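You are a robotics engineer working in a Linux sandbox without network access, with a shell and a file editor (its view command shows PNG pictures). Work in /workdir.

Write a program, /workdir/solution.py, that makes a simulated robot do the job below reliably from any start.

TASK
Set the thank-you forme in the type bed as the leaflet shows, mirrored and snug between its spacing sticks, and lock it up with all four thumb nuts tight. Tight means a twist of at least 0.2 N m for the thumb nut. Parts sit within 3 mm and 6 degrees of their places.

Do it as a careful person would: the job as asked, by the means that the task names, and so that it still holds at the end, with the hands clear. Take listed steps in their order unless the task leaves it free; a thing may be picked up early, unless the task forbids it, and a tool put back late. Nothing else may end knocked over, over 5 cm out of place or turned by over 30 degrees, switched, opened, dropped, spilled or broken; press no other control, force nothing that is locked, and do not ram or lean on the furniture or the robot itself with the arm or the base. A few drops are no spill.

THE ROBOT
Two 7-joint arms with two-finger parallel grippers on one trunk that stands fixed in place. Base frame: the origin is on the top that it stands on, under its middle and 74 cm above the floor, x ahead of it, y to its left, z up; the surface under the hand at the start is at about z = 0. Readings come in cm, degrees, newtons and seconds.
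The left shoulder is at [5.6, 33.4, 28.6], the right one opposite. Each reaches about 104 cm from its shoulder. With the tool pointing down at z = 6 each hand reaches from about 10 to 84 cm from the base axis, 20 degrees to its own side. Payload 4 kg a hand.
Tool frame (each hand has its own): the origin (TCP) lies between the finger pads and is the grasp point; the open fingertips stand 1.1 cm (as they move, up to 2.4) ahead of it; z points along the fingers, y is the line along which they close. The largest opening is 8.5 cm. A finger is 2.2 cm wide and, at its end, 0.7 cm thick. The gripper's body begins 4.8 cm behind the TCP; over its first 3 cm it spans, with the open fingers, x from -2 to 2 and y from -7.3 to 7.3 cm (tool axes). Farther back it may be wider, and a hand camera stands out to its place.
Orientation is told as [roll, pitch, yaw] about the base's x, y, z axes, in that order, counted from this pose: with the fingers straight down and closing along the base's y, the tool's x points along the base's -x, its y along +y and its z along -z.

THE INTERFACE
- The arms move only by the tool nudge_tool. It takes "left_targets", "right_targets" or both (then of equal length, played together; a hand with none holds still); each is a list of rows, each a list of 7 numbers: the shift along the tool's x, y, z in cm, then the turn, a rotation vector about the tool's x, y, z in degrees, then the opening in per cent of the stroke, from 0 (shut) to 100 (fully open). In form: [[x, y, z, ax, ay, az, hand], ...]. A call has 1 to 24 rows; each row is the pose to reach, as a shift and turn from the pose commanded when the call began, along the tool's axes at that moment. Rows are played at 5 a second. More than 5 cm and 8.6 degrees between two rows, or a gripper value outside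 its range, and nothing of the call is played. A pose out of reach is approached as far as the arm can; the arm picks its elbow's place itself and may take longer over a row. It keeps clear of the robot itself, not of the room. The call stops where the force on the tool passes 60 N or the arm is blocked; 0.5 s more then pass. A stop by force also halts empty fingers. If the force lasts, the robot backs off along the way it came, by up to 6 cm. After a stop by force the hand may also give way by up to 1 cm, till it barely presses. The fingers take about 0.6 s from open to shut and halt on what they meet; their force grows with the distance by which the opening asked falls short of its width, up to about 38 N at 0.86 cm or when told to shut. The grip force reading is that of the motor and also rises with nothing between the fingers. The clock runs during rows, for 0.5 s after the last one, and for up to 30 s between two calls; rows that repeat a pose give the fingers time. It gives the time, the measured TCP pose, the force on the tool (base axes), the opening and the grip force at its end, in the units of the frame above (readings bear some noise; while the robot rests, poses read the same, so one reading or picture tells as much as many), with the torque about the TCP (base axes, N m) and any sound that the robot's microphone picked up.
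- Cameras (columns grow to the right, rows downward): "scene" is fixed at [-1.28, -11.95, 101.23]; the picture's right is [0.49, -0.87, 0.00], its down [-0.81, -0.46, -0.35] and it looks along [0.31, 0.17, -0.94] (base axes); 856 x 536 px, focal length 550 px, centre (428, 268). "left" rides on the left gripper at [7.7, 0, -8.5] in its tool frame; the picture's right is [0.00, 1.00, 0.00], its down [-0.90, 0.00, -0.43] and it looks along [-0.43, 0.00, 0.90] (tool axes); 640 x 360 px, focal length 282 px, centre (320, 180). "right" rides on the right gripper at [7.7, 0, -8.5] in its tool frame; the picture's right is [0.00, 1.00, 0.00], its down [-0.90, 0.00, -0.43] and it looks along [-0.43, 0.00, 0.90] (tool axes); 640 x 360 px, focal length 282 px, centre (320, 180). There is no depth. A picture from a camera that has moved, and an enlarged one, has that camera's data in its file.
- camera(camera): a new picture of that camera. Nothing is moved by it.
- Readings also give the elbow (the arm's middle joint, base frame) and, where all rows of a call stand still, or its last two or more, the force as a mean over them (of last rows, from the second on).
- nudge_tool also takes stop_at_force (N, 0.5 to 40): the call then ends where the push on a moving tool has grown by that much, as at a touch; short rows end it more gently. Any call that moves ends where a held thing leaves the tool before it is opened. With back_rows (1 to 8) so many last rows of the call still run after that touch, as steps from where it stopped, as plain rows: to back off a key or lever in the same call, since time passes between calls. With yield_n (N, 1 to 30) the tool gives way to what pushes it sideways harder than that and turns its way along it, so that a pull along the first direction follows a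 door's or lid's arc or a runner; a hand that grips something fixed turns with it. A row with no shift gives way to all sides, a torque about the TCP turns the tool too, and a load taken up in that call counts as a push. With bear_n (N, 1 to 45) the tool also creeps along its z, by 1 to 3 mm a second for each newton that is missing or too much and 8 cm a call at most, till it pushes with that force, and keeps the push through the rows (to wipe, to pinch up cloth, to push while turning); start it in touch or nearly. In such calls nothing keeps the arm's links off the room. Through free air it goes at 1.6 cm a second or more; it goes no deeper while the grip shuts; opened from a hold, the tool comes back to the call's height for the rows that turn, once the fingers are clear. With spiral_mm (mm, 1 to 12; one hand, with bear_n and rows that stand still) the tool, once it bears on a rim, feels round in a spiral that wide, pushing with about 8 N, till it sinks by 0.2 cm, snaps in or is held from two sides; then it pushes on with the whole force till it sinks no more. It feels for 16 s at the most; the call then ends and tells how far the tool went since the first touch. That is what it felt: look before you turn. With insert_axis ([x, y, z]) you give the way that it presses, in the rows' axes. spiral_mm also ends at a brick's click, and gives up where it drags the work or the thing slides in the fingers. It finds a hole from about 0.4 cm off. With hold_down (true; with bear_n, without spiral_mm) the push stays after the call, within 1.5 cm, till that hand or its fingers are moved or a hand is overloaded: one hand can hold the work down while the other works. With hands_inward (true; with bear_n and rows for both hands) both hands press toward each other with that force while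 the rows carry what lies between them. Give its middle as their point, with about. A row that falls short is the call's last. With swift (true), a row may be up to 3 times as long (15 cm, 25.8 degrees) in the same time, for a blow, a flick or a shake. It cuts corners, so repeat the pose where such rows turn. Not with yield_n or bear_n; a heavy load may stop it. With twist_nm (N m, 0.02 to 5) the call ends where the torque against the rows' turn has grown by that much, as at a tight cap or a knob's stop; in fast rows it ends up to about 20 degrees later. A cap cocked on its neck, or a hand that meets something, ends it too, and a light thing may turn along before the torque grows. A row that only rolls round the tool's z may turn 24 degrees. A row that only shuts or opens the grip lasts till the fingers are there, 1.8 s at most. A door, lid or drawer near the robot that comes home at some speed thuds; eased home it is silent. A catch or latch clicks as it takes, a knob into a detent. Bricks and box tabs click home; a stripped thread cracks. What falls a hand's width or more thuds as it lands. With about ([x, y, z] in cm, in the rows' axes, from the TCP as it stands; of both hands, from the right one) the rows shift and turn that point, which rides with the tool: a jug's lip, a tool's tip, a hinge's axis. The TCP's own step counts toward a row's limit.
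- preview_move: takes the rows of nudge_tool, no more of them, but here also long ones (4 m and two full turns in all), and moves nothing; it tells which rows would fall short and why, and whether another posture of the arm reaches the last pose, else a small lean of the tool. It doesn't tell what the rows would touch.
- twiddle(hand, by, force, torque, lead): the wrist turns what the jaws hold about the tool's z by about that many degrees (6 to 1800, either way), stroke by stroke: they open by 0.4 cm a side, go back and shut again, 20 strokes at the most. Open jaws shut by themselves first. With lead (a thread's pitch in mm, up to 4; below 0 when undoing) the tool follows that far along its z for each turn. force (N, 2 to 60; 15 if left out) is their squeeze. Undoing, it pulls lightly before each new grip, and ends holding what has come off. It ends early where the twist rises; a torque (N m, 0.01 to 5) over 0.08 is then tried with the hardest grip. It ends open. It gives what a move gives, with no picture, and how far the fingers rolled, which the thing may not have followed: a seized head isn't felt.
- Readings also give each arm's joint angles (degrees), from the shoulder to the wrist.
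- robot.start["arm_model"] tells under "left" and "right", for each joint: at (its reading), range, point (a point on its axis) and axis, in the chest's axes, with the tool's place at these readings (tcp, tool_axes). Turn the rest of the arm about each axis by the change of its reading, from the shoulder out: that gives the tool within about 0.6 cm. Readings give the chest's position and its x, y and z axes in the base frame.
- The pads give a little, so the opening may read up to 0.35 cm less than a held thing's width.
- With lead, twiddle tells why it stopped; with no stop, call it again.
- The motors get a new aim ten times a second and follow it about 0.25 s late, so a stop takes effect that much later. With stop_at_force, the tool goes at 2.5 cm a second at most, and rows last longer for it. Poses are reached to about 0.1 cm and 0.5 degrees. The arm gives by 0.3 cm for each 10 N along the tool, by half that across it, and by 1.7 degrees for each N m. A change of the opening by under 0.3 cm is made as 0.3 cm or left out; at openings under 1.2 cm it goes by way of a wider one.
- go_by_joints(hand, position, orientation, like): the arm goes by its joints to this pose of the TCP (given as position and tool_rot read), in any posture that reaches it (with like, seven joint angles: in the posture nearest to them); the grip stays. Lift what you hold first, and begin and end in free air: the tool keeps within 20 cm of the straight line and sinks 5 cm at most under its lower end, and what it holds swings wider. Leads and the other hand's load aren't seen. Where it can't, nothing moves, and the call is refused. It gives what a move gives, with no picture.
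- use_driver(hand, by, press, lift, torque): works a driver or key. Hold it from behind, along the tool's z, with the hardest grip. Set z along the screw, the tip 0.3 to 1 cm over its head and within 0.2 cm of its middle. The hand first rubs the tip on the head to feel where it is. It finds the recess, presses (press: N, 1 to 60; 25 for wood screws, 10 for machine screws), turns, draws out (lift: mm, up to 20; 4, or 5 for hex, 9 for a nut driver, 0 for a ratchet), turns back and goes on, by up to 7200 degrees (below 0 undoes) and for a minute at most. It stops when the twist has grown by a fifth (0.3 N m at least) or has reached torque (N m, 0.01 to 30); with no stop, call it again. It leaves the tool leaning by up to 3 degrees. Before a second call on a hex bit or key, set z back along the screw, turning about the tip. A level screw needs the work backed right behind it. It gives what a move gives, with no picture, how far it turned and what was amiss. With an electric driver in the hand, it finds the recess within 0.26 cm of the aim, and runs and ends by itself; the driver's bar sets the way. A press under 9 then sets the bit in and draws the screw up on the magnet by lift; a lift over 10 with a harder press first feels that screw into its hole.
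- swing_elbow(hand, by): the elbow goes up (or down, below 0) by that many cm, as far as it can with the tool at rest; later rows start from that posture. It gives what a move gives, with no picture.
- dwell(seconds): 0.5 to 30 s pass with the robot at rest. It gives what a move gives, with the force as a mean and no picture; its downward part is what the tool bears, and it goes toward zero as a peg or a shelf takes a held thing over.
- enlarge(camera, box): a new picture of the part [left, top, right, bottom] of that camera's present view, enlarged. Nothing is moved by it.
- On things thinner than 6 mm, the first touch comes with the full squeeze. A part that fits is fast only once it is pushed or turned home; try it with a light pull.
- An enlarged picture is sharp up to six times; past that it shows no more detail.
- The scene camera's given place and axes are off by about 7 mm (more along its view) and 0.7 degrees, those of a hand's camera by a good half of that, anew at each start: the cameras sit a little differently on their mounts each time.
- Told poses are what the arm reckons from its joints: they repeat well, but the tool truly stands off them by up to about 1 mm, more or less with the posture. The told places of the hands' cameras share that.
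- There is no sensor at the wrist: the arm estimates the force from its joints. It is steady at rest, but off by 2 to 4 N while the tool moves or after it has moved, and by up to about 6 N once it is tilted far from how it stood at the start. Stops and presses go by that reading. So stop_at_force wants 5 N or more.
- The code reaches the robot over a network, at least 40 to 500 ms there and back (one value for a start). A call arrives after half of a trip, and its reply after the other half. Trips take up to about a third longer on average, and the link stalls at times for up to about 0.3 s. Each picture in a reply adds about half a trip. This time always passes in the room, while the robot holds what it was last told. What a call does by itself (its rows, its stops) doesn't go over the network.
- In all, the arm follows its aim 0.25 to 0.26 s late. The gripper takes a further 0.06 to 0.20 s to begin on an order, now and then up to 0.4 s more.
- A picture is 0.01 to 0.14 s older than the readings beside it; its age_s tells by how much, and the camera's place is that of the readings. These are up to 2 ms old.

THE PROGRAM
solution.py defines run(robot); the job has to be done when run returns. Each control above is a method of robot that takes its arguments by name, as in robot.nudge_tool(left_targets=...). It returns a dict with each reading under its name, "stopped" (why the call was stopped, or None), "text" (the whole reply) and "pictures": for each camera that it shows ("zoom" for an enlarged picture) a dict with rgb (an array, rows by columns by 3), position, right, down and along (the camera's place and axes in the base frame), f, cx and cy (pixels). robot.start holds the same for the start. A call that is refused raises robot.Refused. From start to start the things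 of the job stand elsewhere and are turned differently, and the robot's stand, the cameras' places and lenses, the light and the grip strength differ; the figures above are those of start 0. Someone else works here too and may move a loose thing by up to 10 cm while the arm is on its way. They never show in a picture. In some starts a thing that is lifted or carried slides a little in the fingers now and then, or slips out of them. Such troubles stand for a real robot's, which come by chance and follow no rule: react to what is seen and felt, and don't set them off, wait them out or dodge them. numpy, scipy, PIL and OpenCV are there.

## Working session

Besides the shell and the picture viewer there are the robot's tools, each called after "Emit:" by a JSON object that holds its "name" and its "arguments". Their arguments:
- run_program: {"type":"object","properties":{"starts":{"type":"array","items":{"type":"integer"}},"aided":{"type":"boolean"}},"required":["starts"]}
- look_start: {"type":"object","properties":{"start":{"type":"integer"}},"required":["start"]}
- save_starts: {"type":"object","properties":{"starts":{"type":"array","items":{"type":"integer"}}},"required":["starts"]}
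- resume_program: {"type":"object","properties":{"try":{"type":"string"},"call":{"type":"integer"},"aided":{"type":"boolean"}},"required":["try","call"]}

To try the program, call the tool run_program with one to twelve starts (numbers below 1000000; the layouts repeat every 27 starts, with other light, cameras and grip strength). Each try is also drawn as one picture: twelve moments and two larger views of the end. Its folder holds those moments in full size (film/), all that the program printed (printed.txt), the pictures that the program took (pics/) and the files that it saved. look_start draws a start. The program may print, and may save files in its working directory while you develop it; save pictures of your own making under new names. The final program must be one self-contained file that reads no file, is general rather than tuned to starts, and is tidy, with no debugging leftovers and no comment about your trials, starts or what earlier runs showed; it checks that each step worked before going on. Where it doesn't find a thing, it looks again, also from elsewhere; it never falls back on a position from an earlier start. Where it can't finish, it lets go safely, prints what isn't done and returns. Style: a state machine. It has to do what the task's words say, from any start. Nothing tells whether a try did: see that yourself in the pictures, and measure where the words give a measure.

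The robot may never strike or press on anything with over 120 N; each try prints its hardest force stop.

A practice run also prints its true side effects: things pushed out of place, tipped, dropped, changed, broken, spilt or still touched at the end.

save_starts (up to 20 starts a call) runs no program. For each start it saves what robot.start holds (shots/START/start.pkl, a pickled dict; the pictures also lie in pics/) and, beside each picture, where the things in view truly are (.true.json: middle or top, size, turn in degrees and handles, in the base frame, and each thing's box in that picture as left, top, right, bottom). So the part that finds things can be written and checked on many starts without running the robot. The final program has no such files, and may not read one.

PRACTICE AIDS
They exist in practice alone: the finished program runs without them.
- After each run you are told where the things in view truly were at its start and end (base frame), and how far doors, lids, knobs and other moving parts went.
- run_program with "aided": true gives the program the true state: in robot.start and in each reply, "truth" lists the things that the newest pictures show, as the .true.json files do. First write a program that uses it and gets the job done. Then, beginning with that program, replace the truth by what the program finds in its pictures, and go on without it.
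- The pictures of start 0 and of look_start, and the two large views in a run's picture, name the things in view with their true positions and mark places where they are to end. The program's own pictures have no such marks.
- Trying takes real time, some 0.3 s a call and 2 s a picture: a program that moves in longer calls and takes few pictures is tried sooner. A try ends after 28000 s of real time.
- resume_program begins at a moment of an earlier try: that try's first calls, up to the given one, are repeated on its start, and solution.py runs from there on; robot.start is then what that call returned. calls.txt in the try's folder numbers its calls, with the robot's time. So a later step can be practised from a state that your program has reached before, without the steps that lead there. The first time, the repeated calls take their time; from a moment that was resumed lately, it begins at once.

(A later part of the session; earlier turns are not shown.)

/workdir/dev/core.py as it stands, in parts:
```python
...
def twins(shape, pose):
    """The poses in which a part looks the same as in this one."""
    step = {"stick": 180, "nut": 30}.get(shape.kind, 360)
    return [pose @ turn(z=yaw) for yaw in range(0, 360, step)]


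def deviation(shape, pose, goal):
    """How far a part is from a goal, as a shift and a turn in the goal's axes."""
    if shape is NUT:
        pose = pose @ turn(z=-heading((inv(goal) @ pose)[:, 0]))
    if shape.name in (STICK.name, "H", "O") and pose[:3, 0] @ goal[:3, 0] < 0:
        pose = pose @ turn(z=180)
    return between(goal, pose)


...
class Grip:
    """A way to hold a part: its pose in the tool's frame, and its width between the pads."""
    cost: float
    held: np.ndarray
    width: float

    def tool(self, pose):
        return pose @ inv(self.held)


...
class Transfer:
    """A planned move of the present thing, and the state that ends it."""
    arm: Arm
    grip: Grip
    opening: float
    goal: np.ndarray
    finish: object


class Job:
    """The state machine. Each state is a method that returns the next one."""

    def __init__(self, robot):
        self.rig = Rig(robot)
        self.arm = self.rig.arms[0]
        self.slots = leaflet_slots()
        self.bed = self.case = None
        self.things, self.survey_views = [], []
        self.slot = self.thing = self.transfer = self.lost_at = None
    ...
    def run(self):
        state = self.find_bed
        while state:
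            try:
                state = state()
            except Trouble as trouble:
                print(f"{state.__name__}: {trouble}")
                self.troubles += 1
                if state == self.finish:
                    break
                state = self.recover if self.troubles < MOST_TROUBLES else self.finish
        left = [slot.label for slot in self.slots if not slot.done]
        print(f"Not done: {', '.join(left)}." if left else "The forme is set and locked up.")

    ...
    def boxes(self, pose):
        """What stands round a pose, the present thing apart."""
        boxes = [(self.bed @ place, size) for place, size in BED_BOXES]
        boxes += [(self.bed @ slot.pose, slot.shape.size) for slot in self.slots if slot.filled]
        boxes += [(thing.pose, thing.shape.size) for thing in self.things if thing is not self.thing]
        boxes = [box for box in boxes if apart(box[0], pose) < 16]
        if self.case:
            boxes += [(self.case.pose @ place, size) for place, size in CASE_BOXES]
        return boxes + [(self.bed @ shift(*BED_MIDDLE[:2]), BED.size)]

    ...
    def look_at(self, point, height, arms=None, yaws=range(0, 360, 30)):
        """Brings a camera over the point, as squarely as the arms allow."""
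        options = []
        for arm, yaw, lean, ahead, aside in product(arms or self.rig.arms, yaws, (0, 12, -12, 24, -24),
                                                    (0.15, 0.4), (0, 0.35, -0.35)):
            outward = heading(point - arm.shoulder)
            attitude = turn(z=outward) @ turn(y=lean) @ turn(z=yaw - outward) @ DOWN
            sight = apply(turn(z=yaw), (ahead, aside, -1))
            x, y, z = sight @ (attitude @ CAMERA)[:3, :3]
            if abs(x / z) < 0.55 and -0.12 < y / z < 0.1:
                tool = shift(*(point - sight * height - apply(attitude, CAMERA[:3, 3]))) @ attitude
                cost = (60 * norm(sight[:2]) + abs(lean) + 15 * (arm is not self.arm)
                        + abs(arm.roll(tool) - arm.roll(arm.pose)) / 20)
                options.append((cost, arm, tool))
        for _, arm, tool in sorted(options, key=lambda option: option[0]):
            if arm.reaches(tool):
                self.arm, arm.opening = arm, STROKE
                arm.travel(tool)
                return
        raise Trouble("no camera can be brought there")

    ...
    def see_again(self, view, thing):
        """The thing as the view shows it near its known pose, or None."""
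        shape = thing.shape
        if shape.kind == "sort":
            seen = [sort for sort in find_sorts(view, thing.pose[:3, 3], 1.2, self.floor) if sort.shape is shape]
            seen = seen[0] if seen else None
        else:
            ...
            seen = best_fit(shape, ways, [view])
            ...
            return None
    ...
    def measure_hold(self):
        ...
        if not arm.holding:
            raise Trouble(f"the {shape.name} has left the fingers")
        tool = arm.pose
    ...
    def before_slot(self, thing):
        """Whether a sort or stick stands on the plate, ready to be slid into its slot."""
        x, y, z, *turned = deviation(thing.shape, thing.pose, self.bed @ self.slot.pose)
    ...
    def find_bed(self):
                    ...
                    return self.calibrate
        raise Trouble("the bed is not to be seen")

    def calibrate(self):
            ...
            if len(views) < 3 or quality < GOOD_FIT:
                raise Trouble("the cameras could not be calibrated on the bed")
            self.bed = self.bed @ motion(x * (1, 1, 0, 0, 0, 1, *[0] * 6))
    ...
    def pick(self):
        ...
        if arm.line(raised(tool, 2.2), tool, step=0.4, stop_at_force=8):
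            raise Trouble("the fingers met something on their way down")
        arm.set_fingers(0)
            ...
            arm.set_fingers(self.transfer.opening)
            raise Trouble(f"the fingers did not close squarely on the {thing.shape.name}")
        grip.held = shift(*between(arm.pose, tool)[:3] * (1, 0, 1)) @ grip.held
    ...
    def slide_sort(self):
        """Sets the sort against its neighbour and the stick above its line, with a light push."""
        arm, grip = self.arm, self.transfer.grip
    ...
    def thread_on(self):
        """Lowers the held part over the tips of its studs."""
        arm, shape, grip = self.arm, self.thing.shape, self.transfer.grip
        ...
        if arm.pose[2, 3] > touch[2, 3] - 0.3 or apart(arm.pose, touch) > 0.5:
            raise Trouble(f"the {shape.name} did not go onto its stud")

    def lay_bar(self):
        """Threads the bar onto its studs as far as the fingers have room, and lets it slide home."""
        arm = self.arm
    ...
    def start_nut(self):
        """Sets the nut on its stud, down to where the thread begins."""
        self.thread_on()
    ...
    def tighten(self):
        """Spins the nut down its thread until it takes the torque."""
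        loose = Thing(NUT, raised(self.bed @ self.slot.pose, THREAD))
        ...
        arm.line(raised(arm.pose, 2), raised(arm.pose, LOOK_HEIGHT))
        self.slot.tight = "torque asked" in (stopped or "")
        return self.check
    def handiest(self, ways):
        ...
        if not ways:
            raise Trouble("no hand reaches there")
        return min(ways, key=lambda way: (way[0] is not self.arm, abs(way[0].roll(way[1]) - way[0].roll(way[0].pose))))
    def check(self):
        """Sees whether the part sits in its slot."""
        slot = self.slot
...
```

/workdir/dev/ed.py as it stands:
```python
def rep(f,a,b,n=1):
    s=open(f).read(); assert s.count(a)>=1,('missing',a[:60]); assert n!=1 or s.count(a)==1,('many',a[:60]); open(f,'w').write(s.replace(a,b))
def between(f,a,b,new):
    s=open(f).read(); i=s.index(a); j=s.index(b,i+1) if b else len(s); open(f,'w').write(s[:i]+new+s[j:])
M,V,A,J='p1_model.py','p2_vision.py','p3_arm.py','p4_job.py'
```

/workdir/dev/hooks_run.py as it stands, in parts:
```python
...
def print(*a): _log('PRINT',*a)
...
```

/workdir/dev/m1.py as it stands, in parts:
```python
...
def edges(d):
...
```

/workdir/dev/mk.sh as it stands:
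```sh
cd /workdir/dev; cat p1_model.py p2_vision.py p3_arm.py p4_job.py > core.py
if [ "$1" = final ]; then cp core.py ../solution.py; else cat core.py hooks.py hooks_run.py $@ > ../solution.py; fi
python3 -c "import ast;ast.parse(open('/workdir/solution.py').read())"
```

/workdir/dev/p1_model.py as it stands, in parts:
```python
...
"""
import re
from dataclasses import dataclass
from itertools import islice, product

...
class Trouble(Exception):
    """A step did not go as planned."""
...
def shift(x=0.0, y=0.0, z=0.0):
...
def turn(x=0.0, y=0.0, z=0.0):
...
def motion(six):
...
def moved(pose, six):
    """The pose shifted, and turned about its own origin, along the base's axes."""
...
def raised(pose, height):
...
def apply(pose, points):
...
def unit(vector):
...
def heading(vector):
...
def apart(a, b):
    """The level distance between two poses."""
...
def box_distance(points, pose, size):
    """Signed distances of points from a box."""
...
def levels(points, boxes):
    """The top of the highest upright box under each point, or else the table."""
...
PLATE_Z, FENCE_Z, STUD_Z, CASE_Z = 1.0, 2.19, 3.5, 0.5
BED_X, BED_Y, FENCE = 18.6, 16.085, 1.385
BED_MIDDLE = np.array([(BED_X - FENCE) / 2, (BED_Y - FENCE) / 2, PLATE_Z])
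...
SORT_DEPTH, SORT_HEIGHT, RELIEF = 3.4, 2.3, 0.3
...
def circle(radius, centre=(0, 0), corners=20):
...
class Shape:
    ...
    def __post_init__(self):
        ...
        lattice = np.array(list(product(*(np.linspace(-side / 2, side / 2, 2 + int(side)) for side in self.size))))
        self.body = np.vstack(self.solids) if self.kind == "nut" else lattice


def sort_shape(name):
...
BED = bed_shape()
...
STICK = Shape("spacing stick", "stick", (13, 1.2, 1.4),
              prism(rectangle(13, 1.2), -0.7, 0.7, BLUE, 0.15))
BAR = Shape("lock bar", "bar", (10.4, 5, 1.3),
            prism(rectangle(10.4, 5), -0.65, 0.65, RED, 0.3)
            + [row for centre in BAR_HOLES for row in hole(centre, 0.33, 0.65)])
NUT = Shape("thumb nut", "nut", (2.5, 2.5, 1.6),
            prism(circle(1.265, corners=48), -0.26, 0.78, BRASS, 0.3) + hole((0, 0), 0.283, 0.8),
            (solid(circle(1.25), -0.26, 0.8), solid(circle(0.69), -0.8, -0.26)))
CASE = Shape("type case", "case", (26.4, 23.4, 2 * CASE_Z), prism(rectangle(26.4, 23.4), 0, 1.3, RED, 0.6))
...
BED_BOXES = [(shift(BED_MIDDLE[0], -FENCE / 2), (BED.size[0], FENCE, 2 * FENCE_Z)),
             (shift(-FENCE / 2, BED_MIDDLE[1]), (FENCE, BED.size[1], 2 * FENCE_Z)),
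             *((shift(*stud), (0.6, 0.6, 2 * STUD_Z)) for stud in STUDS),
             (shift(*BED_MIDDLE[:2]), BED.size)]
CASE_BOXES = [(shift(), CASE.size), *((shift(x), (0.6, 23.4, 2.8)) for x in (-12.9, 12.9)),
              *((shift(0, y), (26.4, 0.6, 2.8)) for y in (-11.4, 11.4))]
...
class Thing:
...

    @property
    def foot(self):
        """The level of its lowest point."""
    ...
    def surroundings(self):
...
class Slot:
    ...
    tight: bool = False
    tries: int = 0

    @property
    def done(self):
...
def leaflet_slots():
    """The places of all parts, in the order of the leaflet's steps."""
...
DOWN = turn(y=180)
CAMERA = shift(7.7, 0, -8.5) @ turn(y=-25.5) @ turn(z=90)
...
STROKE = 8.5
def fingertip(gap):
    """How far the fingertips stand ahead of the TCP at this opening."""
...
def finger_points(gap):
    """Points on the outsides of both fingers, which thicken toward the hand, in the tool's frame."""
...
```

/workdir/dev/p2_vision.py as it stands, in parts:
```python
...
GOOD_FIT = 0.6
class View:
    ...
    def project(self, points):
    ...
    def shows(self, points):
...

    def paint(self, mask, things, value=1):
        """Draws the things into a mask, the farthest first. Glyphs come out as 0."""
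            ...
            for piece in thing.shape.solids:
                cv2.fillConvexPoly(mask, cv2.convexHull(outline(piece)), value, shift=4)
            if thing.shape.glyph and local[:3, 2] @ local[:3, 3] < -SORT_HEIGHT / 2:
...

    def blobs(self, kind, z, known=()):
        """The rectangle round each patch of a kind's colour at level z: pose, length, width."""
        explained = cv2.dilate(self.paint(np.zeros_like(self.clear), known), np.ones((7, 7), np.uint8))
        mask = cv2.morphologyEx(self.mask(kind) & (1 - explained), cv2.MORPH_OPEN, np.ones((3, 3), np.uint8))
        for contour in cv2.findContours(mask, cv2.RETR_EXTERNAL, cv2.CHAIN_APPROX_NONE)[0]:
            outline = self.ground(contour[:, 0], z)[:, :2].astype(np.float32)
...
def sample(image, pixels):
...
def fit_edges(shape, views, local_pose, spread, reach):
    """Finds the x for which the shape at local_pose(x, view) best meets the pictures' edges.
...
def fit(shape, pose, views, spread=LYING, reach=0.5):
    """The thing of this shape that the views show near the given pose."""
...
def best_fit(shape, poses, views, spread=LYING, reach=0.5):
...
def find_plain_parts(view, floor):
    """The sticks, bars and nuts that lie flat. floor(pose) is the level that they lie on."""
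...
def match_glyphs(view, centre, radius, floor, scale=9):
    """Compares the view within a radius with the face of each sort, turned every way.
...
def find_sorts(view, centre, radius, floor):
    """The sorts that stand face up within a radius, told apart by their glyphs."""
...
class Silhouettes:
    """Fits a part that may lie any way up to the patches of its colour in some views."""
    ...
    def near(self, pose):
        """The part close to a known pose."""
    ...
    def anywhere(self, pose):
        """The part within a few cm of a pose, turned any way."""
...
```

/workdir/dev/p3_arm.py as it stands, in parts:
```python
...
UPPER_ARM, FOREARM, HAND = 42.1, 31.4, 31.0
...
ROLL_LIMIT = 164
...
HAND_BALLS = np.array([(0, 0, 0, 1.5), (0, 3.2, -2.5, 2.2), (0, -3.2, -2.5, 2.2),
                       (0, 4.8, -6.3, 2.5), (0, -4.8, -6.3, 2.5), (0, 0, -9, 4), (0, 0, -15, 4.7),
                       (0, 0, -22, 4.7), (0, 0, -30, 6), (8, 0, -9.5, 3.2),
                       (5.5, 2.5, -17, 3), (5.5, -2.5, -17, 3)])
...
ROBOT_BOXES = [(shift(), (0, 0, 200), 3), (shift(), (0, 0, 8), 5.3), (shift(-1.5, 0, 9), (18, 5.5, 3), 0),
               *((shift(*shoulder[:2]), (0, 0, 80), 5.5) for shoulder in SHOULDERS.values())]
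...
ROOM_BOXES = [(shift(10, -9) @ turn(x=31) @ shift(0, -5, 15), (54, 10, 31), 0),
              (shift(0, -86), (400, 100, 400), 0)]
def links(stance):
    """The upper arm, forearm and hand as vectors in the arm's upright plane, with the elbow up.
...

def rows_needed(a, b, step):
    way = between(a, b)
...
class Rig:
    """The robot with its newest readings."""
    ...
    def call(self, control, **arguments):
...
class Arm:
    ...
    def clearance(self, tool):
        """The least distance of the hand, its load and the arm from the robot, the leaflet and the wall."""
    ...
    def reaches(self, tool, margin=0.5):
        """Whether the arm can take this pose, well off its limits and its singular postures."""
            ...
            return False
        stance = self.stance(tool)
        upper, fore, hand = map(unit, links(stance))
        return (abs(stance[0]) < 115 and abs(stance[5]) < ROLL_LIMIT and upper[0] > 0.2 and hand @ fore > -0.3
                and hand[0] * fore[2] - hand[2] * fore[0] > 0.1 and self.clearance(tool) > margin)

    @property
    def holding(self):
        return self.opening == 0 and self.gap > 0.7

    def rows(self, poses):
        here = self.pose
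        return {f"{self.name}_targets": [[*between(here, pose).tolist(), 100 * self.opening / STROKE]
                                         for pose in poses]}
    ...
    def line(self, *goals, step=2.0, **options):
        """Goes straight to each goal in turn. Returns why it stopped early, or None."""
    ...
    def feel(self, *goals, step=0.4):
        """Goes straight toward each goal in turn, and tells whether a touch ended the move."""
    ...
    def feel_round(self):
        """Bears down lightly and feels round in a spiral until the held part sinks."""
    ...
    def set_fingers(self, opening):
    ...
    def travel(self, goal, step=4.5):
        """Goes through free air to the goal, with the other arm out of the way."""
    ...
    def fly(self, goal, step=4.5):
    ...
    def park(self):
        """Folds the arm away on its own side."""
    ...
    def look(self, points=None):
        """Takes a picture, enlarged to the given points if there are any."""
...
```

```bash
cd /workdir/dev && grep -h "fit measure_hold" ../runs/012_start*/log.txt | awk '{k=$3; if(length(k)==1||k=="heart")k="sort"; q=substr($NF,2); printf "%s %.1f\n",k,q}' | sort | uniq -c | tr '\n' ';'; echo; grep -h "fit look_at_bed" ../runs/012_start*/log.txt | awk '{printf "%.1f\n",substr($NF,2)}' | sort | uniq -c | tr '\n' ';'; echo;  grep -h "fit check thumb" ../runs/012_start*/log.txt | awk '{printf "%s ",$NF}'
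cat > p4_job.py <<'E'
# ---------------------------------------------------------------- gripping

UP = np.array([0, 0, 1.0])
SMALL_LEANS, LARGE_LEANS = range(-35, 36, 5), range(-60, 61, 5)


def twins(shape, pose):
    """The poses in which a part looks the same as in this one."""
    step = {"stick": 180, "nut": 30}.get(shape.kind, 360)
    return [pose @ turn(z=yaw) for yaw in range(0, 360, step)]


def deviation(shape, pose, goal):
    """How far a part is from a goal, as a shift and a turn in the goal's axes."""
    if shape is NUT:
        pose = pose @ turn(z=-heading((inv(goal) @ pose)[:, 0]))
    if shape.name in (STICK.name, "H", "O") and pose[:3, 0] @ goal[:3, 0] < 0:
        pose = pose @ turn(z=180)
    return between(goal, pose)


def settled(thing):
    """The thing as it would lie flat, with the least turn."""
    axes = thing.pose[:3, :3].T
    if thing.shape is NUT:
        axes = [axes[2], unit(np.cross(axes[2], np.cross(UP, axes[2])))]
    axis = max([*axes, *np.negative(axes)], key=lambda axis: axis[2])
    tilt = unit(np.cross(axis, UP)) * np.degrees(np.arccos(min(axis[2], 1)))
    return Thing(thing.shape, moved(thing.pose, (0, 0, 0, *tilt)))


def righted(thing):
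    """A tumbled thing after the quarter turn that brings it nearer to standing right way up."""
    pose = settled(thing).pose
    axes = [np.cross(pose[:3, 2], UP), pose[:3, 1], pose[:3, 2]]
    axis = next(axis for axis in axes
                if norm(axis[:2]) > 0.9 and np.abs(axis @ pose[:3, :3]) @ thing.shape.size < STROKE)
    return Thing(thing.shape, moved(pose, (0, 0, 0, *(90 * axis))))


@dataclass
class Grip:
    """A way to hold a part: its pose in the tool's frame, and its width between the pads."""
    cost: float
    held: np.ndarray
    width: float

    def tool(self, pose):
        return pose @ inv(self.held)


def grips(thing, tips, leans=None):
    """Ways to grip a thing from above, with the fingertips at these heights over its foot.

    Without leans the grip is square: upright, in the middle and across the thing's own y."""
    flat = settled(thing)
    shape, pose = flat.shape, flat.pose
    height = 2 * (pose[2, 3] - flat.foot)
    if shape is not NUT:
        jaws = [(12 * (axis != 1), heading(pose[:, axis]), shape.size[axis]) for axis in (range(3) if leans else [1])
                if abs(pose[2, axis]) < 0.5 and shape.size[axis] < STROKE]
    elif abs(pose[2, 2]) < 0.5:
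        jaws = [(0, heading(pose[:, 2]) + 90, shape.size[0])]
    else:
        jaws = [(0, heading(pose[:, 0]) + yaw, shape.size[0]) for yaw in range(0, 180, 30)]
    far = 2.5 if shape.size[0] > STROKE > height else 0.45
    found = []
    for (cost, yaw, width), side, tip, lean, offset in product(
            jaws, (-90, 90), tips, leans or [0], (0, far, -far) if leans else [0]):
        level = flat.foot + max(tip, 0.2 + 1.1 * abs(np.sin(np.radians(lean))), height - 3.5)
        tool = (shift(*pose[:2, 3], level) @ turn(z=yaw + side) @ shift(offset) @ turn(y=lean)
                @ DOWN @ shift(z=-fingertip(width)))
        found.append(Grip(cost + 12 * (offset != 0) + 15 * (tip != tips[0]), inv(tool) @ pose, width))
    return found


def carrying_grips(thing, leans=SMALL_LEANS):
    return grips(thing, (0.75, 1.35) if thing.shape.kind == "sort" else (0.3, 0.85), leans)


def hand_room(tool, width, opening, boxes):
    """The least distance of the hand from the boxes while the fingers move from a width to an opening."""
    fingers = apply(tool, [point for gap in np.linspace(width, opening, 3) for point in finger_points(gap)])
    centres = np.vstack([fingers, apply(tool, HAND_BALLS[3:, :3])])
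    radii = np.r_[np.zeros(len(fingers)), HAND_BALLS[3:, 3]]
    return np.min(np.array([centres[:, 2], *(box_distance(centres, *box) for box in boxes)]) - radii)


@dataclass
class Transfer:
    """A planned move of the present thing, and the state that ends it."""
    arm: Arm
    grip: Grip
    opening: float
    goal: np.ndarray
    finish: object


# ---------------------------------------------------------------- the job

# Where to look for parts, in the bed's frame.
SURVEY = [(36, 10), (8, 32), (-14, 6), (-16, 28), (-37, 26), (-36, 2)]
CLEAR_HEIGHT = 8      # of the hand over a grip, on its way to it or from it
HOVER_HEIGHT = 3      # of the hand over a grip, for the last look at the part
CARRY_HEIGHT = 4.6    # of a carried part's foot over the table: over the studs and nuts
SLACK = 0.2           # how far each finger opens to let go
SNUG = 0.12           # how far past touching a push is aimed; the arm gives by that much
THREAD = 0.6          # how far a nut runs down its stud
NUT_TORQUE = 0.4
MOST_TRIES, MOST_TROUBLES = 16, 20


def around(point, radius):
    return np.add(point, np.c_[circle(radius, corners=8), np.zeros(8)])


def works_at(arm, tool):
    return arm.reaches(tool) and arm.reaches(raised(tool, CLEAR_HEIGHT))


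def torque_reached(report):
    """The torque that the wrist reached, by the reason that it gives for ending a twiddle."""
    slipped = re.search(r"at about (\d+\.\d+) N m", report)
    return float(slipped[1]) if slipped else NUT_TORQUE * ("torque asked" in report)


class Job:
    """The state machine. Each state is a method that returns the next one."""

    def __init__(self, robot):
        self.rig = Rig(robot)
        self.arm = self.rig.arms[0]
        self.slots = leaflet_slots()
        self.bed = self.case = None
        self.things, self.survey_views = [], []
        self.slot = self.thing = self.transfer = self.missing = None
        self.jammed = False
        self.troubles = 0

    def run(self):
        state = self.find_bed
        while state:
            try:
                state = state()
            except Trouble as trouble:
                print(f"{state.__name__}: {trouble}")
                self.troubles += 1
                if state == self.finish:
                    break
                state = self.recover if self.troubles < MOST_TROUBLES else self.finish
        left = [slot.label for slot in self.slots if not slot.done]
        print(f"Not done: {', '.join(left)}." if left else "The forme is set and locked up.")

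    # ---- what is known of the table

    def placed(self, slot):
        """The part of a slot as it sits when it is in place."""
        return Thing(slot.shape, self.bed @ slot.pose)

    def known(self, kind=None):
        """The loose and the placed parts, or those of one kind."""
        things = self.things + [self.placed(slot) for slot in self.slots if slot.filled]
        return [thing for thing in things if thing is not self.thing and kind in (None, thing.shape.kind)]

    def lacks(self, shape):
        return (sum(thing.shape is shape for thing in self.things)
                < sum(slot.shape is shape and not slot.filled for slot in self.slots))

    def in_bed(self, pose, margin=0):
        offset = (inv(self.bed) @ pose)[:2, 3] - BED_MIDDLE[:2]
        return bool(np.all(np.abs(offset) < BED.size[:2] / 2 + margin))

    def on_table(self, pose):
        """Whether a place is off the robot and the leaflet, whose pictures look like the parts."""
        return all(box_distance(pose[:3, 3], *box[:2]) > -2 for box in self.rig.obstacles)

    def floor(self, pose):
        """The level of the table, the case's floor or the bed's plate under a pose."""
        if self.in_bed(pose):
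            return PLATE_Z
        return float(levels(pose[:3, 3], [(self.case.pose, CASE.size)] if self.case else []))

    def boxes(self, pose, radius=14):
        """What stands round a pose, the present thing apart."""
        boxes = [(self.bed @ place, size) for place, size in BED_BOXES]
        boxes += [(self.case.pose @ place, size) for place, size in CASE_BOXES if self.case]
        boxes += [(thing.pose, size) for thing in self.known() for size in thing.shape.boxes]
        return [box for box in boxes if box_distance((*pose[:2, 3], 1), *box) < radius]

    def remember(self, seen):
        for thing in seen:
            if not any(slot.filled and slot.shape is thing.shape and apart(self.bed @ slot.pose, thing.pose) < 1.5
                       for slot in self.slots):
                self.things = [old for old in self.things if apart(old.pose, thing.pose) > 1.1] + [thing]

    def lose(self, shape, place):
        """Forgets the present thing and has it looked for, starting at a place."""
        self.things = [thing for thing in self.things if thing is not self.thing]
        self.missing = shape, np.array([*place[:2, 3], 0])
        return self.search

    def doubt_forme(self):
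        """Marks the parts of the forme that can be seen whole, to be looked at again."""
        for slot, following in zip(self.slots, self.slots[1:]):
            slot.doubted = slot.filled and (slot.shape.kind == "sort" or slot.shape is STICK and not following.filled)

    def sits_in(self, slot, thing):
        error = deviation(slot.shape, thing.pose, self.bed @ slot.pose)
        if slot.shape is NUT:
            return norm(error[:2]) < 0.5 and error[2] < THREAD + 0.4 and thing.pose[2, 2] > 0.95
        return norm(error[:2]) < 0.2 and error[2] < 0.3 and norm(error[3:]) < 3

    def before_slot(self, thing):
        """Whether a sort or stick stands on the plate, ready to be slid into its slot."""
        x, y, z, *turned = deviation(thing.shape, thing.pose, self.bed @ self.slot.pose)
        return (thing.shape.kind in ("sort", "stick") and thing.upright
                and -0.4 < x < 2.5 and -0.4 < y < 4.6 and abs(z) < 0.3 and norm(turned) < 12)

    def free_spots(self, thing):
        """Poses for a thing on bare table, near it and toward the bed first."""
        bare = [(view, view.mask("table")) for view in self.survey_views]
        grid = np.array(list(product(np.linspace(-1, 1, 9), repeat=3))) * (thing.shape.size / 2 + 2.5)
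        middle = apply(self.bed, BED_MIDDLE)[:2]
        places = sorted(product(np.arange(18, 60, 3.0), np.arange(-45, 50, 3.0)),
                        key=lambda place: norm(place - thing.pose[:2, 3]) + 0.5 * norm(place - middle))
        for place, yaw in product(places, (0, 45, -45, 90, -90, 135, -135, 180)):
            pose = turn(z=yaw) @ thing.pose
            pose[:3, 3] = *place, thing.pose[2, 3] - thing.foot
            area = apply(pose, grid) * (1, 1, 0)
            if (np.any([sample(mask, view.project(area)[None])[0] for view, mask in bare], axis=0).all()
                    and all(box_distance(area + (0, 0, 0.7), *box[:2]).min() > 0.6
                            for box in self.boxes(pose) + self.rig.obstacles)):
                yield pose

    # ---- looking

    def look_at(self, point, height, unlike=()):
        """Brings a camera over the point: as squarely as it can, or else from other sides than these views."""
        sights = [(point - view.pose[:3, 3])[:2] / height for view in unlike]
        options = []
        for arm, yaw, lean, ahead, aside in product(self.rig.arms, range(0, 360, 30), (0, 12, -12, 24, -24),
                                                    (0.15, 0.45), (0, 0.4, -0.4)):
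            outward = heading(point - arm.shoulder)
            attitude = turn(z=outward) @ turn(y=lean) @ turn(z=yaw - outward) @ DOWN
            sight = apply(turn(z=yaw), (ahead, aside, -1))
            x, y, z = sight @ (attitude @ CAMERA)[:3, :3]
            tool = shift(*(point - sight * height - apply(attitude, CAMERA[:3, 3]))) @ attitude
            if abs(x / z) < 0.55 and -0.12 < y / z < 0.1 and arm.reaches(tool, 2):
                slant = -min(norm(sight[:2] - other) for other in sights) if sights else norm(sight[:2])
                options.append((60 * slant + abs(lean) + self.effort(arm, tool), arm, tool))
        if not options:
            raise Trouble("no camera can be brought there")
        _, arm, tool = min(options, key=lambda option: option[0])
        self.arm, arm.opening = arm, STROKE
        arm.travel(tool)

    def look_at_bed(self):
        """Renews the bed's pose from where the hand is. Tells whether the bed was seen there."""
        view = self.arm.look(apply(self.bed, BED_MIDDLE + BED.corners))
        view.clear &= 1 - view.covered(self.known() + [Thing(self.thing.shape, self.arm.pose @ self.transfer.grip.held)]
                                       if self.arm.holding else self.known())
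        bed = fit(BED, raised(self.bed, -self.bed[2, 3]), [view], (0.1, 0.1, 0.03, 0.02, 0.02, 0.1), 0.3)
        if bed.quality > 0.45:
            self.bed = shift(*bed.pose[:3, 3]) @ turn(z=heading(bed.pose[:, 0]))
        return bed.quality > 0.45

    def scan(self, point, height, radius, sorts):
        """Looks down on the table round a point. Returns the view, if any, and the parts that lie flat."""
        try:
            self.look_at(point, height)
        except Trouble:
            return None, []
        view = self.arm.look(around(point, radius))
        self.survey_views = (self.survey_views + [view])[:10]
        for pose, length, width in view.blobs("case", 0):
            if abs(length - CASE.size[0]) < 3 and abs(width - CASE.size[1]) < 3:
                case = best_fit(CASE, [pose, pose @ turn(z=90)], [view], reach=2)
                if case.quality > GOOD_FIT and view.shows(apply(case.pose, CASE.edges[:, 0])).mean() > 0.76:
                    self.case = case
        seen = find_plain_parts(view, self.floor)
        for rivals in islice(match_glyphs(view, point, radius, self.floor), 24) if sorts else ():
            place = rivals[0].pose[:3, 3]
            seen += find_sorts(self.arm.look(around(place, 3.5)), place, 1.5, self.floor)
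        return view, [thing for thing in seen if self.on_table(thing.pose)]

    def silhouettes(self, shape, pose, views):
        supports = [box for box in self.boxes(pose, shape.size.max() / 2 + 2) if min(box[1][:2]) > 0.6 or shape is not BAR]
        return Silhouettes(shape, views, self.known(shape.kind), supports)

    def examine(self, shape, pose):
        """Looks at a place from three sides and notes the part there, whichever way up it lies."""
        point, views = np.array([*pose[:2, 3], 2]), []
        for _ in range(3):
            self.look_at(point, 20, views)
            views.append(self.arm.look(around(point, shape.size.max() / 2 + 3)))
        thing = self.silhouettes(shape, pose, views).anywhere(pose)
        if thing.quality > GOOD_FIT:
            if shape in (STICK, BAR) and thing.pose[2, 2] < 0:
                thing.pose = thing.pose @ turn(y=180)
            if thing.pose[2, 2] > 0 and np.abs(thing.pose[2, :2]) @ shape.size[:2] < 0.5:
                flat = settled(thing)
                support = levels(apply(flat.pose, 0.85 * shape.body), self.silhouettes(shape, pose, []).supports).max()
                thing = self.see_again(views[0], Thing(shape, raised(flat.pose, support - flat.foot)))
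            self.remember([thing] if thing else [])

    def see_again(self, view, thing):
        """The thing as the view shows it near its known pose, or None."""
        shape = thing.shape
        if not thing.upright:
            seen = self.silhouettes(shape, thing.pose, [view]).near(thing.pose)
            return seen if seen.quality > GOOD_FIT else None
        if shape.kind == "sort":
            sorts = find_sorts(view, thing.pose[:3, 3], 1.2, lambda _: thing.foot)
            seen = next((sort for sort in sorts if sort.shape is shape), None)
        else:
            seen = best_fit(shape, [thing.pose, thing.pose @ turn(z=180)] if shape is BAR else [thing.pose], [view])
        if seen is None or seen.quality < GOOD_FIT:
            return None
        if shape.name != "H" or self.in_bed(seen.pose):
            seen.pose = thing.pose @ motion(deviation(shape, seen.pose, thing.pose))
        return seen

    def measure_hold(self):
        """Sees how the thing sits in the fingers, in which it may have slid."""
        arm, grip, shape = self.arm, self.transfer.grip, self.thing.shape
        if not arm.holding:
            raise Trouble(f"the {shape.name} has left the fingers")
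        pads = arm.pose @ shift(z=fingertip(grip.width) - 0.5)
        from_pads = inv(pads) @ arm.pose @ grip.held
        view = arm.look(apply(pads @ from_pads, 1.2 * shape.corners))

        def local_pose(x, view):
            return inv(view.pose) @ pads @ motion(x) @ from_pads

        x, quality = fit_edges(shape, [view], local_pose, (0.3, 0.03, 0.3, 0.1, 0.3, 0.2), 0.5)
        if x[2] < 0.25:
            x, quality = fit_edges(shape, [view], local_pose, (0.3, 0.03, 0.005, 0.1, 0.1, 0.2), 0.25)
        if quality > 0.45:
            grip.held = inv(arm.pose) @ pads @ motion(x) @ from_pads

    # ---- planning

    def effort(self, arm, tool):
        """A cost for bringing an arm to a pose from where it is."""
        return 8 * (arm is not self.arm) + abs(arm.stance(tool)[5] - arm.roll) / 30 + arm.strain(tool)

    def handiest(self, ways):
        """The arm and the pose, of those given, that take the least effort."""
        ways = [way for way in ways if works_at(*way)]
        if not ways:
            raise Trouble("no hand reaches there")
        return min(ways, key=lambda way: self.effort(*way))

    def plan(self, thing, options, goals, finish):
        """The cheapest Transfer that takes the thing to the first goal that can be reached, or None."""
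        picks, boxes = [], self.boxes(thing.pose)
        for grip in options:
            tool = grip.tool(thing.pose)
            arms = [arm for arm in self.rig.arms if works_at(arm, tool)]
            spare = next((spare for spare in (1.4, 0.9, 0.6, 0.4)
                          if arms and hand_room(tool, grip.width, grip.width + 1.6 * spare, boxes) > 0.05), None)
            if spare:
                cost = grip.cost + 14 / spare + 60 * norm(tool[:2, 2]) + sum(
                    50 * (tool[:3, 1] @ failed[:3, 1]) ** 2 / (1 + 2 * norm(tool[:3, 3] - failed[:3, 3]))
                    for failed in self.slot.failed_grips)
                picks += [(cost + self.effort(arm, tool), arm, grip, grip.width + spare) for arm in arms]
        for goal in goals if picks else ():
            boxes, best, least = self.boxes(goal), None, np.inf
            for (cost, arm, grip, opening), twin in product(sorted(picks, key=lambda pick: pick[0]),
                                                            twins(thing.shape, goal)):
                tool = grip.tool(twin)
                if (cost < least and works_at(arm, tool) and cost + arm.strain(tool) < least
                        and hand_room(tool, grip.width, grip.width + 2 * SLACK, boxes) > 0.03):
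                    best, least = Transfer(arm, grip, opening, twin, finish), cost + arm.strain(tool)
            if best:
                return best
        return None

    def plan_fitting(self, thing):
        """The move that ends with a sort, bar or nut in its slot."""
        shape, goal = thing.shape, self.bed @ self.slot.pose
        if not thing.upright:
            return None
        if shape is BAR:
            return self.plan(thing, grips(thing, [0.55]), [raised(goal, rise) for rise in (1.05, 1.9)], self.lay_bar)
        if shape is NUT:
            return self.plan(thing, grips(thing, [0.45]), [goal], self.start_nut)
        options = grips(thing, STICK.size[2] + np.array([0.14, 0.4]))
        for grip in options:
            grip.held = grip.held @ shift(-0.2)
        return self.plan(thing, options, [goal], self.slide_sort)

    def plan_entry(self, thing):
        """The move that stands a sort or stick on the plate before its slot."""
        offsets = ([(0.35, 2.1)] if thing.shape is STICK
                   else [(0.3, 1.6), (0.3, 2.5), (0.8, 1.6), (1.8, 1.6), (1.8, 3.9)])
        goals = [self.bed @ self.slot.pose @ shift(*offset) for offset in offsets]
        return self.plan(thing, carrying_grips(thing), goals, self.put_down)

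    def plan_righting(self, thing):
        """The move that gives a tumbled part a quarter turn."""
        goals = islice(self.free_spots(righted(thing)), 160)
        return self.plan(thing, carrying_grips(thing, LARGE_LEANS), goals, self.put_down)

    def plan_aside(self, thing, onward=lambda thing: True):
        """The move that lays the thing on bare table, where onward has a move for it."""
        spots = (spot for spot in islice(self.free_spots(settled(thing)), 400) if onward(Thing(thing.shape, spot)))
        return self.plan(thing, carrying_grips(thing), islice(spots, 40), self.put_down)

    def plan_approach(self, thing):
        """The next move of the thing toward its slot."""
        if not settled(thing).upright:
            onward = self.plan_righting
        else:
            onward = self.plan_fitting if thing.shape in (BAR, NUT) else self.plan_entry
        return onward(thing) or self.plan_aside(thing, onward)

    # ---- handling

    def let_go(self):
        arm = self.arm
        self.thing.pose = self.transfer.goal
        arm.set_fingers(max(arm.gap, self.transfer.grip.width) + 2 * SLACK)
        arm.line(raised(arm.pose, 0.8), raised(arm.pose, 2.2), raised(arm.pose, CLEAR_HEIGHT))

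    def pusher(self, slot, x, y, z, yaw):
        """The tool's pose with the shut fingertips at a place in a stick's slot."""
        return self.bed @ slot.pose @ shift(x, y, z + fingertip(0) - 0.25) @ turn(z=yaw) @ DOWN

    def reach_over(self, slot):
        """Brings a hand over a stick's slot. Returns its turn against the slot."""
        self.arm, tool = self.handiest((arm, self.pusher(slot, 4, 1, 0, yaw))
                                       for arm in self.rig.arms for yaw in (0, 180)
                                       if all(works_at(arm, self.pusher(slot, x, 2, 0, yaw)) for x in (0, 9)))
        self.arm.opening = STROKE
        yaw = heading(-(inv(self.bed) @ tool)[:, 0])
        self.arm.travel(self.pusher(slot, 0, 1, CLEAR_HEIGHT, yaw))
        self.look_at_bed()
        return yaw

    def push_home(self, slot, offset, yaw):
        """Pushes a stick up to the line above it and along to the side fence, where the fingers have room."""
        arm = self.arm
        end, side = STICK.size[:2] / 2 + 1.12
        x, y = np.maximum(offset, 0) + 0.55
        arm.set_fingers(0)
        for start, stop in (((0, side + y), (0, side - SNUG)), ((end + x, 0.7), (end - SNUG, 0.7))):
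            start, stop = (self.pusher(slot, *place, 0, yaw) for place in (start, stop))
            if hand_room(start, 0, 0, self.boxes(start)) > 0:
                if arm.line(raised(start, 3.5)) or arm.feel(start):
                    raise Trouble("the fingers met something on their way down")
                if arm.feel(stop, stop, stop, start, step=0.3):
                    arm.line(start)
                arm.line(raised(start, 3.5))
        arm.line(self.pusher(slot, 0, 0, CLEAR_HEIGHT, yaw), step=3)
        arm.set_fingers(STROKE)

    def thread_on(self):
        """Lowers the held part over the tips of its studs."""
        arm, shape, grip = self.arm, self.thing.shape, self.transfer.grip
        self.look_at_bed()
        goal = self.placed(self.slot)
        if shape is NUT:
            goal.pose = goal.pose @ turn(z=heading((inv(goal.pose) @ arm.pose @ grip.held)[:, 0]))
        touch = raised(grip.tool(goal.pose), STUD_Z - goal.foot)
        arm.feel(raised(touch, 0.35))
        arm.feel(raised(touch, -0.55), step=0.15)
        if arm.pose[2, 3] > touch[2, 3] - 0.3:
            arm.feel_round()
        if arm.pose[2, 3] > touch[2, 3] - 0.3 or apart(arm.pose, touch) > 0.5:
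            raise Trouble(f"the {shape.name} did not go onto its stud")

    # ---- states

    def find_bed(self):
        for arm in self.rig.arms:
            self.bed = find_bed(arm.look())
            if self.bed is not None:
                return self.calibrate
        for bearing, arm in product((25, 0, 50), self.rig.arms):
            for yaw in (60, 100):
                arm.fly(shift(*arm.shoulder[:2], 34) @ turn(z=-arm.side * bearing) @ shift(30)
                        @ turn(z=-arm.side * (yaw - bearing / 2)) @ turn(y=-12) @ DOWN)
                self.bed = find_bed(arm.look())
                if self.bed is not None:
                    return self.calibrate
        raise Trouble("the bed is not to be seen")

    def calibrate(self):
        """Finds how each camera sits on its mount, and how it sees the table, from views of the bed."""
        self.rig.obstacles = ROBOT_BOXES + [(self.bed @ pose, *rest) for pose, *rest in ROOM_BOXES]
        for self.arm in self.rig.arms[::-1]:
            arm, middle = self.arm, apply(self.bed, BED_MIDDLE)
            facing = shift(*middle) @ turn(z=heading(middle - arm.shoulder))
            rolls = np.array([-135, -80, -25, 25, 80, 135]) * (1 if arm.roll < 0 else -1)
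            views = []
            for roll, aside, height in zip(rolls, (8, -8, 8, -8, 8, -8), (20, 10, 20, 10, 10, 20)):
                poses = [facing @ turn(y=-lean) @ turn(z=180 + roll) @ shift(2, y, height) @ DOWN
                         for lean in (0, 8, -8, 16, -16) for y in (aside, -aside, 0)]
                pose = next(filter(arm.reaches, poses), None)
                if pose is not None:
                    arm.travel(pose)
                    views.append(arm.look(apply(self.bed, BED_MIDDLE + 1.1 * BED.corners)))
            x, quality = fit_edges(
                BED, views, lambda x, view: inv(view.pose @ motion(x[6:])) @ self.bed @ motion(x),
                (2, 2, 0.01, 0.02, 0.02, 5, 0.4, 0.4, 0.6, 0.4, 0.4, 0.4), 1.5)
            if len(views) < 3 or quality < GOOD_FIT:
                raise Trouble("the cameras could not be calibrated on the bed")
            self.bed = self.bed @ motion(x * (1, 1, 0, 0, 0, 1, *[0] * 6))
            arm.mount_error = arm.mount_error @ motion(x[6:])
            rim = apply(self.bed, BED_MIDDLE + (BED.edges[:, 0] - BED_MIDDLE) * (1.25, 1.25, 0))
            colours = np.vstack([sample(view.log_colour, view.project(rim)[None])[0][view.shows(rim)]
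                                 for view in views])
            arm.table_colour = np.median(colours - colours[:, 1:2], axis=0)
        return self.survey

    def survey(self):
        """Notes where the parts lie."""
        for spot in SURVEY:
            at_case = spot[0] > BED_X
            self.remember(self.scan(apply(self.bed, (*spot, 0)), 34, 17 if at_case else 30, at_case)[1])
        return self.next_step

    def next_step(self):
        """Turns to the first step of the leaflet that is not done."""
        self.thing = None
        self.slot = next((slot for slot in self.slots if not slot.done), self.slots[-1])
        if any(slot.doubted for slot in self.slots) and not any(self.in_bed(thing.pose) for thing in self.things):
            return self.inspect
        self.slot.tries += 1
        if self.slot.done or self.slot.tries > MOST_TRIES:
            return self.finish
        return self.tighten if self.slot.filled else self.choose

    def choose(self):
        """Settles on the part to move for the present slot, and on its move."""
        slot, goal = self.slot, self.bed @ self.slot.pose
        candidates = sorted((thing for thing in self.things if thing.shape is slot.shape),
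                            key=lambda thing: apart(thing.pose, goal) - 20 * self.in_bed(thing.pose, 2))
        for self.thing in candidates:
            if self.sits_in(slot, self.thing):
                return self.accept
        for self.thing in self.things:
            if self.in_bed(self.thing.pose, 1) and (self.jammed or self.thing.shape is not slot.shape):
                self.transfer = self.plan_aside(self.thing)
                if self.transfer:
                    return self.pick
        if self.jammed:
            return self.tamp
        self.thing = None
        for self.thing in candidates:
            ready = self.before_slot(self.thing)
            if ready and slot.shape is STICK:
                return self.push_stick
            self.transfer = ready and self.plan_fitting(self.thing) or self.plan_approach(self.thing)
            if self.transfer:
                return self.pick
        fellows = [thing for thing in self.things if thing.shape.kind == slot.shape.kind]
        return self.lose(slot.shape, (self.thing or next(iter(fellows), self.placed(slot))).pose)

    def search(self):
        """Looks for a missing part: where it was lost, then over the whole table."""
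        shape, place = self.missing
        aside = apply(turn(z=140 * self.slot.tries), (5, 0, 0))
        spots = [place] + [apply(self.bed, (*spot, 0)) + aside for spot in SURVEY + [BED_MIDDLE[:2]]]
        for spot in sorted(spots, key=lambda spot: norm(spot - place)):
            view, seen = self.scan(spot, 30, 18 if shape.kind == "sort" else 25, shape.kind == "sort")
            fresh = [thing for thing in seen if thing.shape is shape
                     and all(apart(thing.pose, old.pose) > 1.1 for old in self.known(shape.kind))]
            self.remember(thing for thing in seen if thing not in fresh)
            patches = view.blobs(shape.kind, 2, self.known(shape.kind) + fresh) if view else []
            strays = [pose for pose, length, _ in patches
                      if 0.4 * shape.size.max() < length < shape.size.max() + 4 and self.on_table(pose)]
            for pose in [thing.pose for thing in fresh] + sorted(strays, key=lambda pose: norm(pose[:3, 3] - spot)):
                with suppress(Trouble):
                    self.examine(shape, pose)
                if not self.lacks(shape):
                    return self.next_step
        return self.next_step

    def pick(self):
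        """Takes a last close look at the thing and grips it."""
        thing, grip = self.thing, self.transfer.grip
        arm = self.arm = self.transfer.arm
        arm.opening = self.transfer.opening
        arm.travel(raised(grip.tool(thing.pose), CLEAR_HEIGHT))
        if self.in_bed(thing.pose):
            self.look_at_bed()
        arm.line(raised(grip.tool(thing.pose), HOVER_HEIGHT))
        seen = self.see_again(arm.look(thing.surroundings()), thing)
        if seen is None:
            arm.line(raised(grip.tool(thing.pose), CLEAR_HEIGHT))
            return self.lose(thing.shape, thing.pose)
        change = between(thing.pose, seen.pose)
        thing.pose = seen.pose
        if norm(change[:3]) > 0.5 or norm(change[3:]) > 5:
            arm.line(raised(arm.pose, CLEAR_HEIGHT - HOVER_HEIGHT))
            return self.next_step
        tool = grip.tool(thing.pose)
        self.slot.failed_grips.append(tool)
        if arm.feel(raised(tool, 2.2), tool):
            raise Trouble("the fingers met something on their way down")
        arm.set_fingers(0)
        if abs(arm.gap - grip.width) > (0.35 if thing.upright else 0.6):
            arm.set_fingers(self.transfer.opening)
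            raise Trouble(f"the fingers did not close squarely on the {thing.shape.name}")
        self.slot.failed_grips.pop()
        grip.held = shift(*between(arm.pose, tool)[:3] * (1, 0, 1)) @ grip.held
        return self.slide_sort if self.transfer.finish == self.slide_sort else self.carry

    def carry(self):
        """Takes the thing over its goal, clear of all that stands on the way."""
        arm, shape, grip = self.arm, self.thing.shape, self.transfer.grip
        here, goal = Thing(shape, arm.pose @ grip.held), Thing(shape, self.transfer.goal)
        arm.load = apply(grip.held, shape.corners)
        stopped = arm.line(raised(arm.pose, max(0, CARRY_HEIGHT - here.foot)), step=1.2)
        if stopped:
            raise Trouble(stopped)
        arm.travel(raised(grip.tool(goal.pose), CARRY_HEIGHT - goal.foot), step=2.5)
        self.measure_hold()
        return self.transfer.finish

    def put_down(self):
        self.arm.feel(raised(self.transfer.grip.tool(self.transfer.goal), -0.06))
        self.let_go()
        return self.next_step

    def slide_sort(self):
        """Sets the sort against its neighbour and the stick above its line, with a light push."""
        goal = self.transfer.goal = self.bed @ self.slot.pose
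        ahead = between(goal, self.thing.pose)[1]
        way = [self.thing.pose @ shift(z=0.12), goal @ shift(0.25, ahead, 0.12), goal @ shift(0.25, 0.1, 0.08),
               goal @ shift(-SNUG, 0.05, 0.06), goal @ shift(-SNUG, -SNUG, 0.05), goal @ shift(-SNUG / 2, -SNUG / 2)]
        self.arm.feel(*map(self.transfer.grip.tool, way))
        self.let_go()
        return self.check

    def push_stick(self):
        """Pushes the stick that lies before its slot into it."""
        yaw = self.reach_over(self.slot)
        seen = self.see_again(self.arm.look(self.thing.surroundings()), self.thing)
        if seen is None:
            return self.lose(STICK, self.thing.pose)
        self.push_home(self.slot, deviation(STICK, seen.pose, self.bed @ self.slot.pose)[:2], yaw)
        return self.check

    def tamp(self):
        """Closes the forme up at each stick, after a lock bar has found no room beside it."""
        self.thing, self.jammed = None, False
        for slot in self.slots:
            if slot.shape is STICK and slot.filled:
                self.push_home(slot, (0.35, 0.6), self.reach_over(slot))
        self.doubt_forme()
        return self.next_step

    def lay_bar(self):
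        """Threads the bar onto its studs as far as the fingers have room, and lets it slide home."""
        arm = self.arm
        self.thread_on()
        arm.feel(raised(arm.pose, self.transfer.grip.tool(self.transfer.goal)[2, 3] - arm.pose[2, 3]), step=0.2)
        self.transfer.goal = self.bed @ self.slot.pose
        self.let_go()
        return self.check

    def start_nut(self):
        """Sets the nut on its stud, down to where the thread begins."""
        self.thread_on()
        self.let_go()
        return self.check

    def tighten(self):
        """Spins the nut down its thread until it takes the torque."""
        loose = Thing(NUT, raised(self.bed @ self.slot.pose, THREAD))
        arm, tool = self.handiest(product(self.rig.arms, [grip.tool(loose.pose) for grip in grips(loose, [0.3])]))
        self.arm, arm.opening = arm, NUT.size[0] + 1
        arm.travel(raised(tool, CLEAR_HEIGHT))
        if arm.line(raised(tool, 2)) or arm.feel(tool):
            raise Trouble("the fingers met something on their way down")
        for _ in range(5):
            report = self.rig.call("twiddle", hand=arm.name, by=1800, lead=1, torque=NUT_TORQUE)["stopped"] or ""
            arm.opening = arm.gap
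            if report:
                break
            arm.feel(shift(*tool[:3, 3]) @ turn(z=heading(-arm.pose[:, 0])) @ DOWN)
        self.slot.tight = torque_reached(report) >= 0.75 * NUT_TORQUE
        arm.line(raised(arm.pose, 2), raised(arm.pose, CLEAR_HEIGHT))
        return self.check

    def sees_placed(self, slot):
        """Whether a picture from where the hand is shows the slot's part in its place."""
        goal = self.placed(slot)
        view = self.arm.look(goal.surroundings())
        if slot.shape is NUT:
            seen = best_fit(NUT, [goal.pose, raised(goal.pose, THREAD)], [view], (0.04, 0.04, 0.5, 0.1, 0.1, 1), 0.3)
            slot.tight = slot.tight and seen.pose[2, 3] < goal.pose[2, 3] + THREAD / 2
        else:
            seen = fit(slot.shape, goal.pose, [view], reach=0.3)
        return seen.quality > GOOD_FIT and self.sits_in(slot, seen)

    def check(self):
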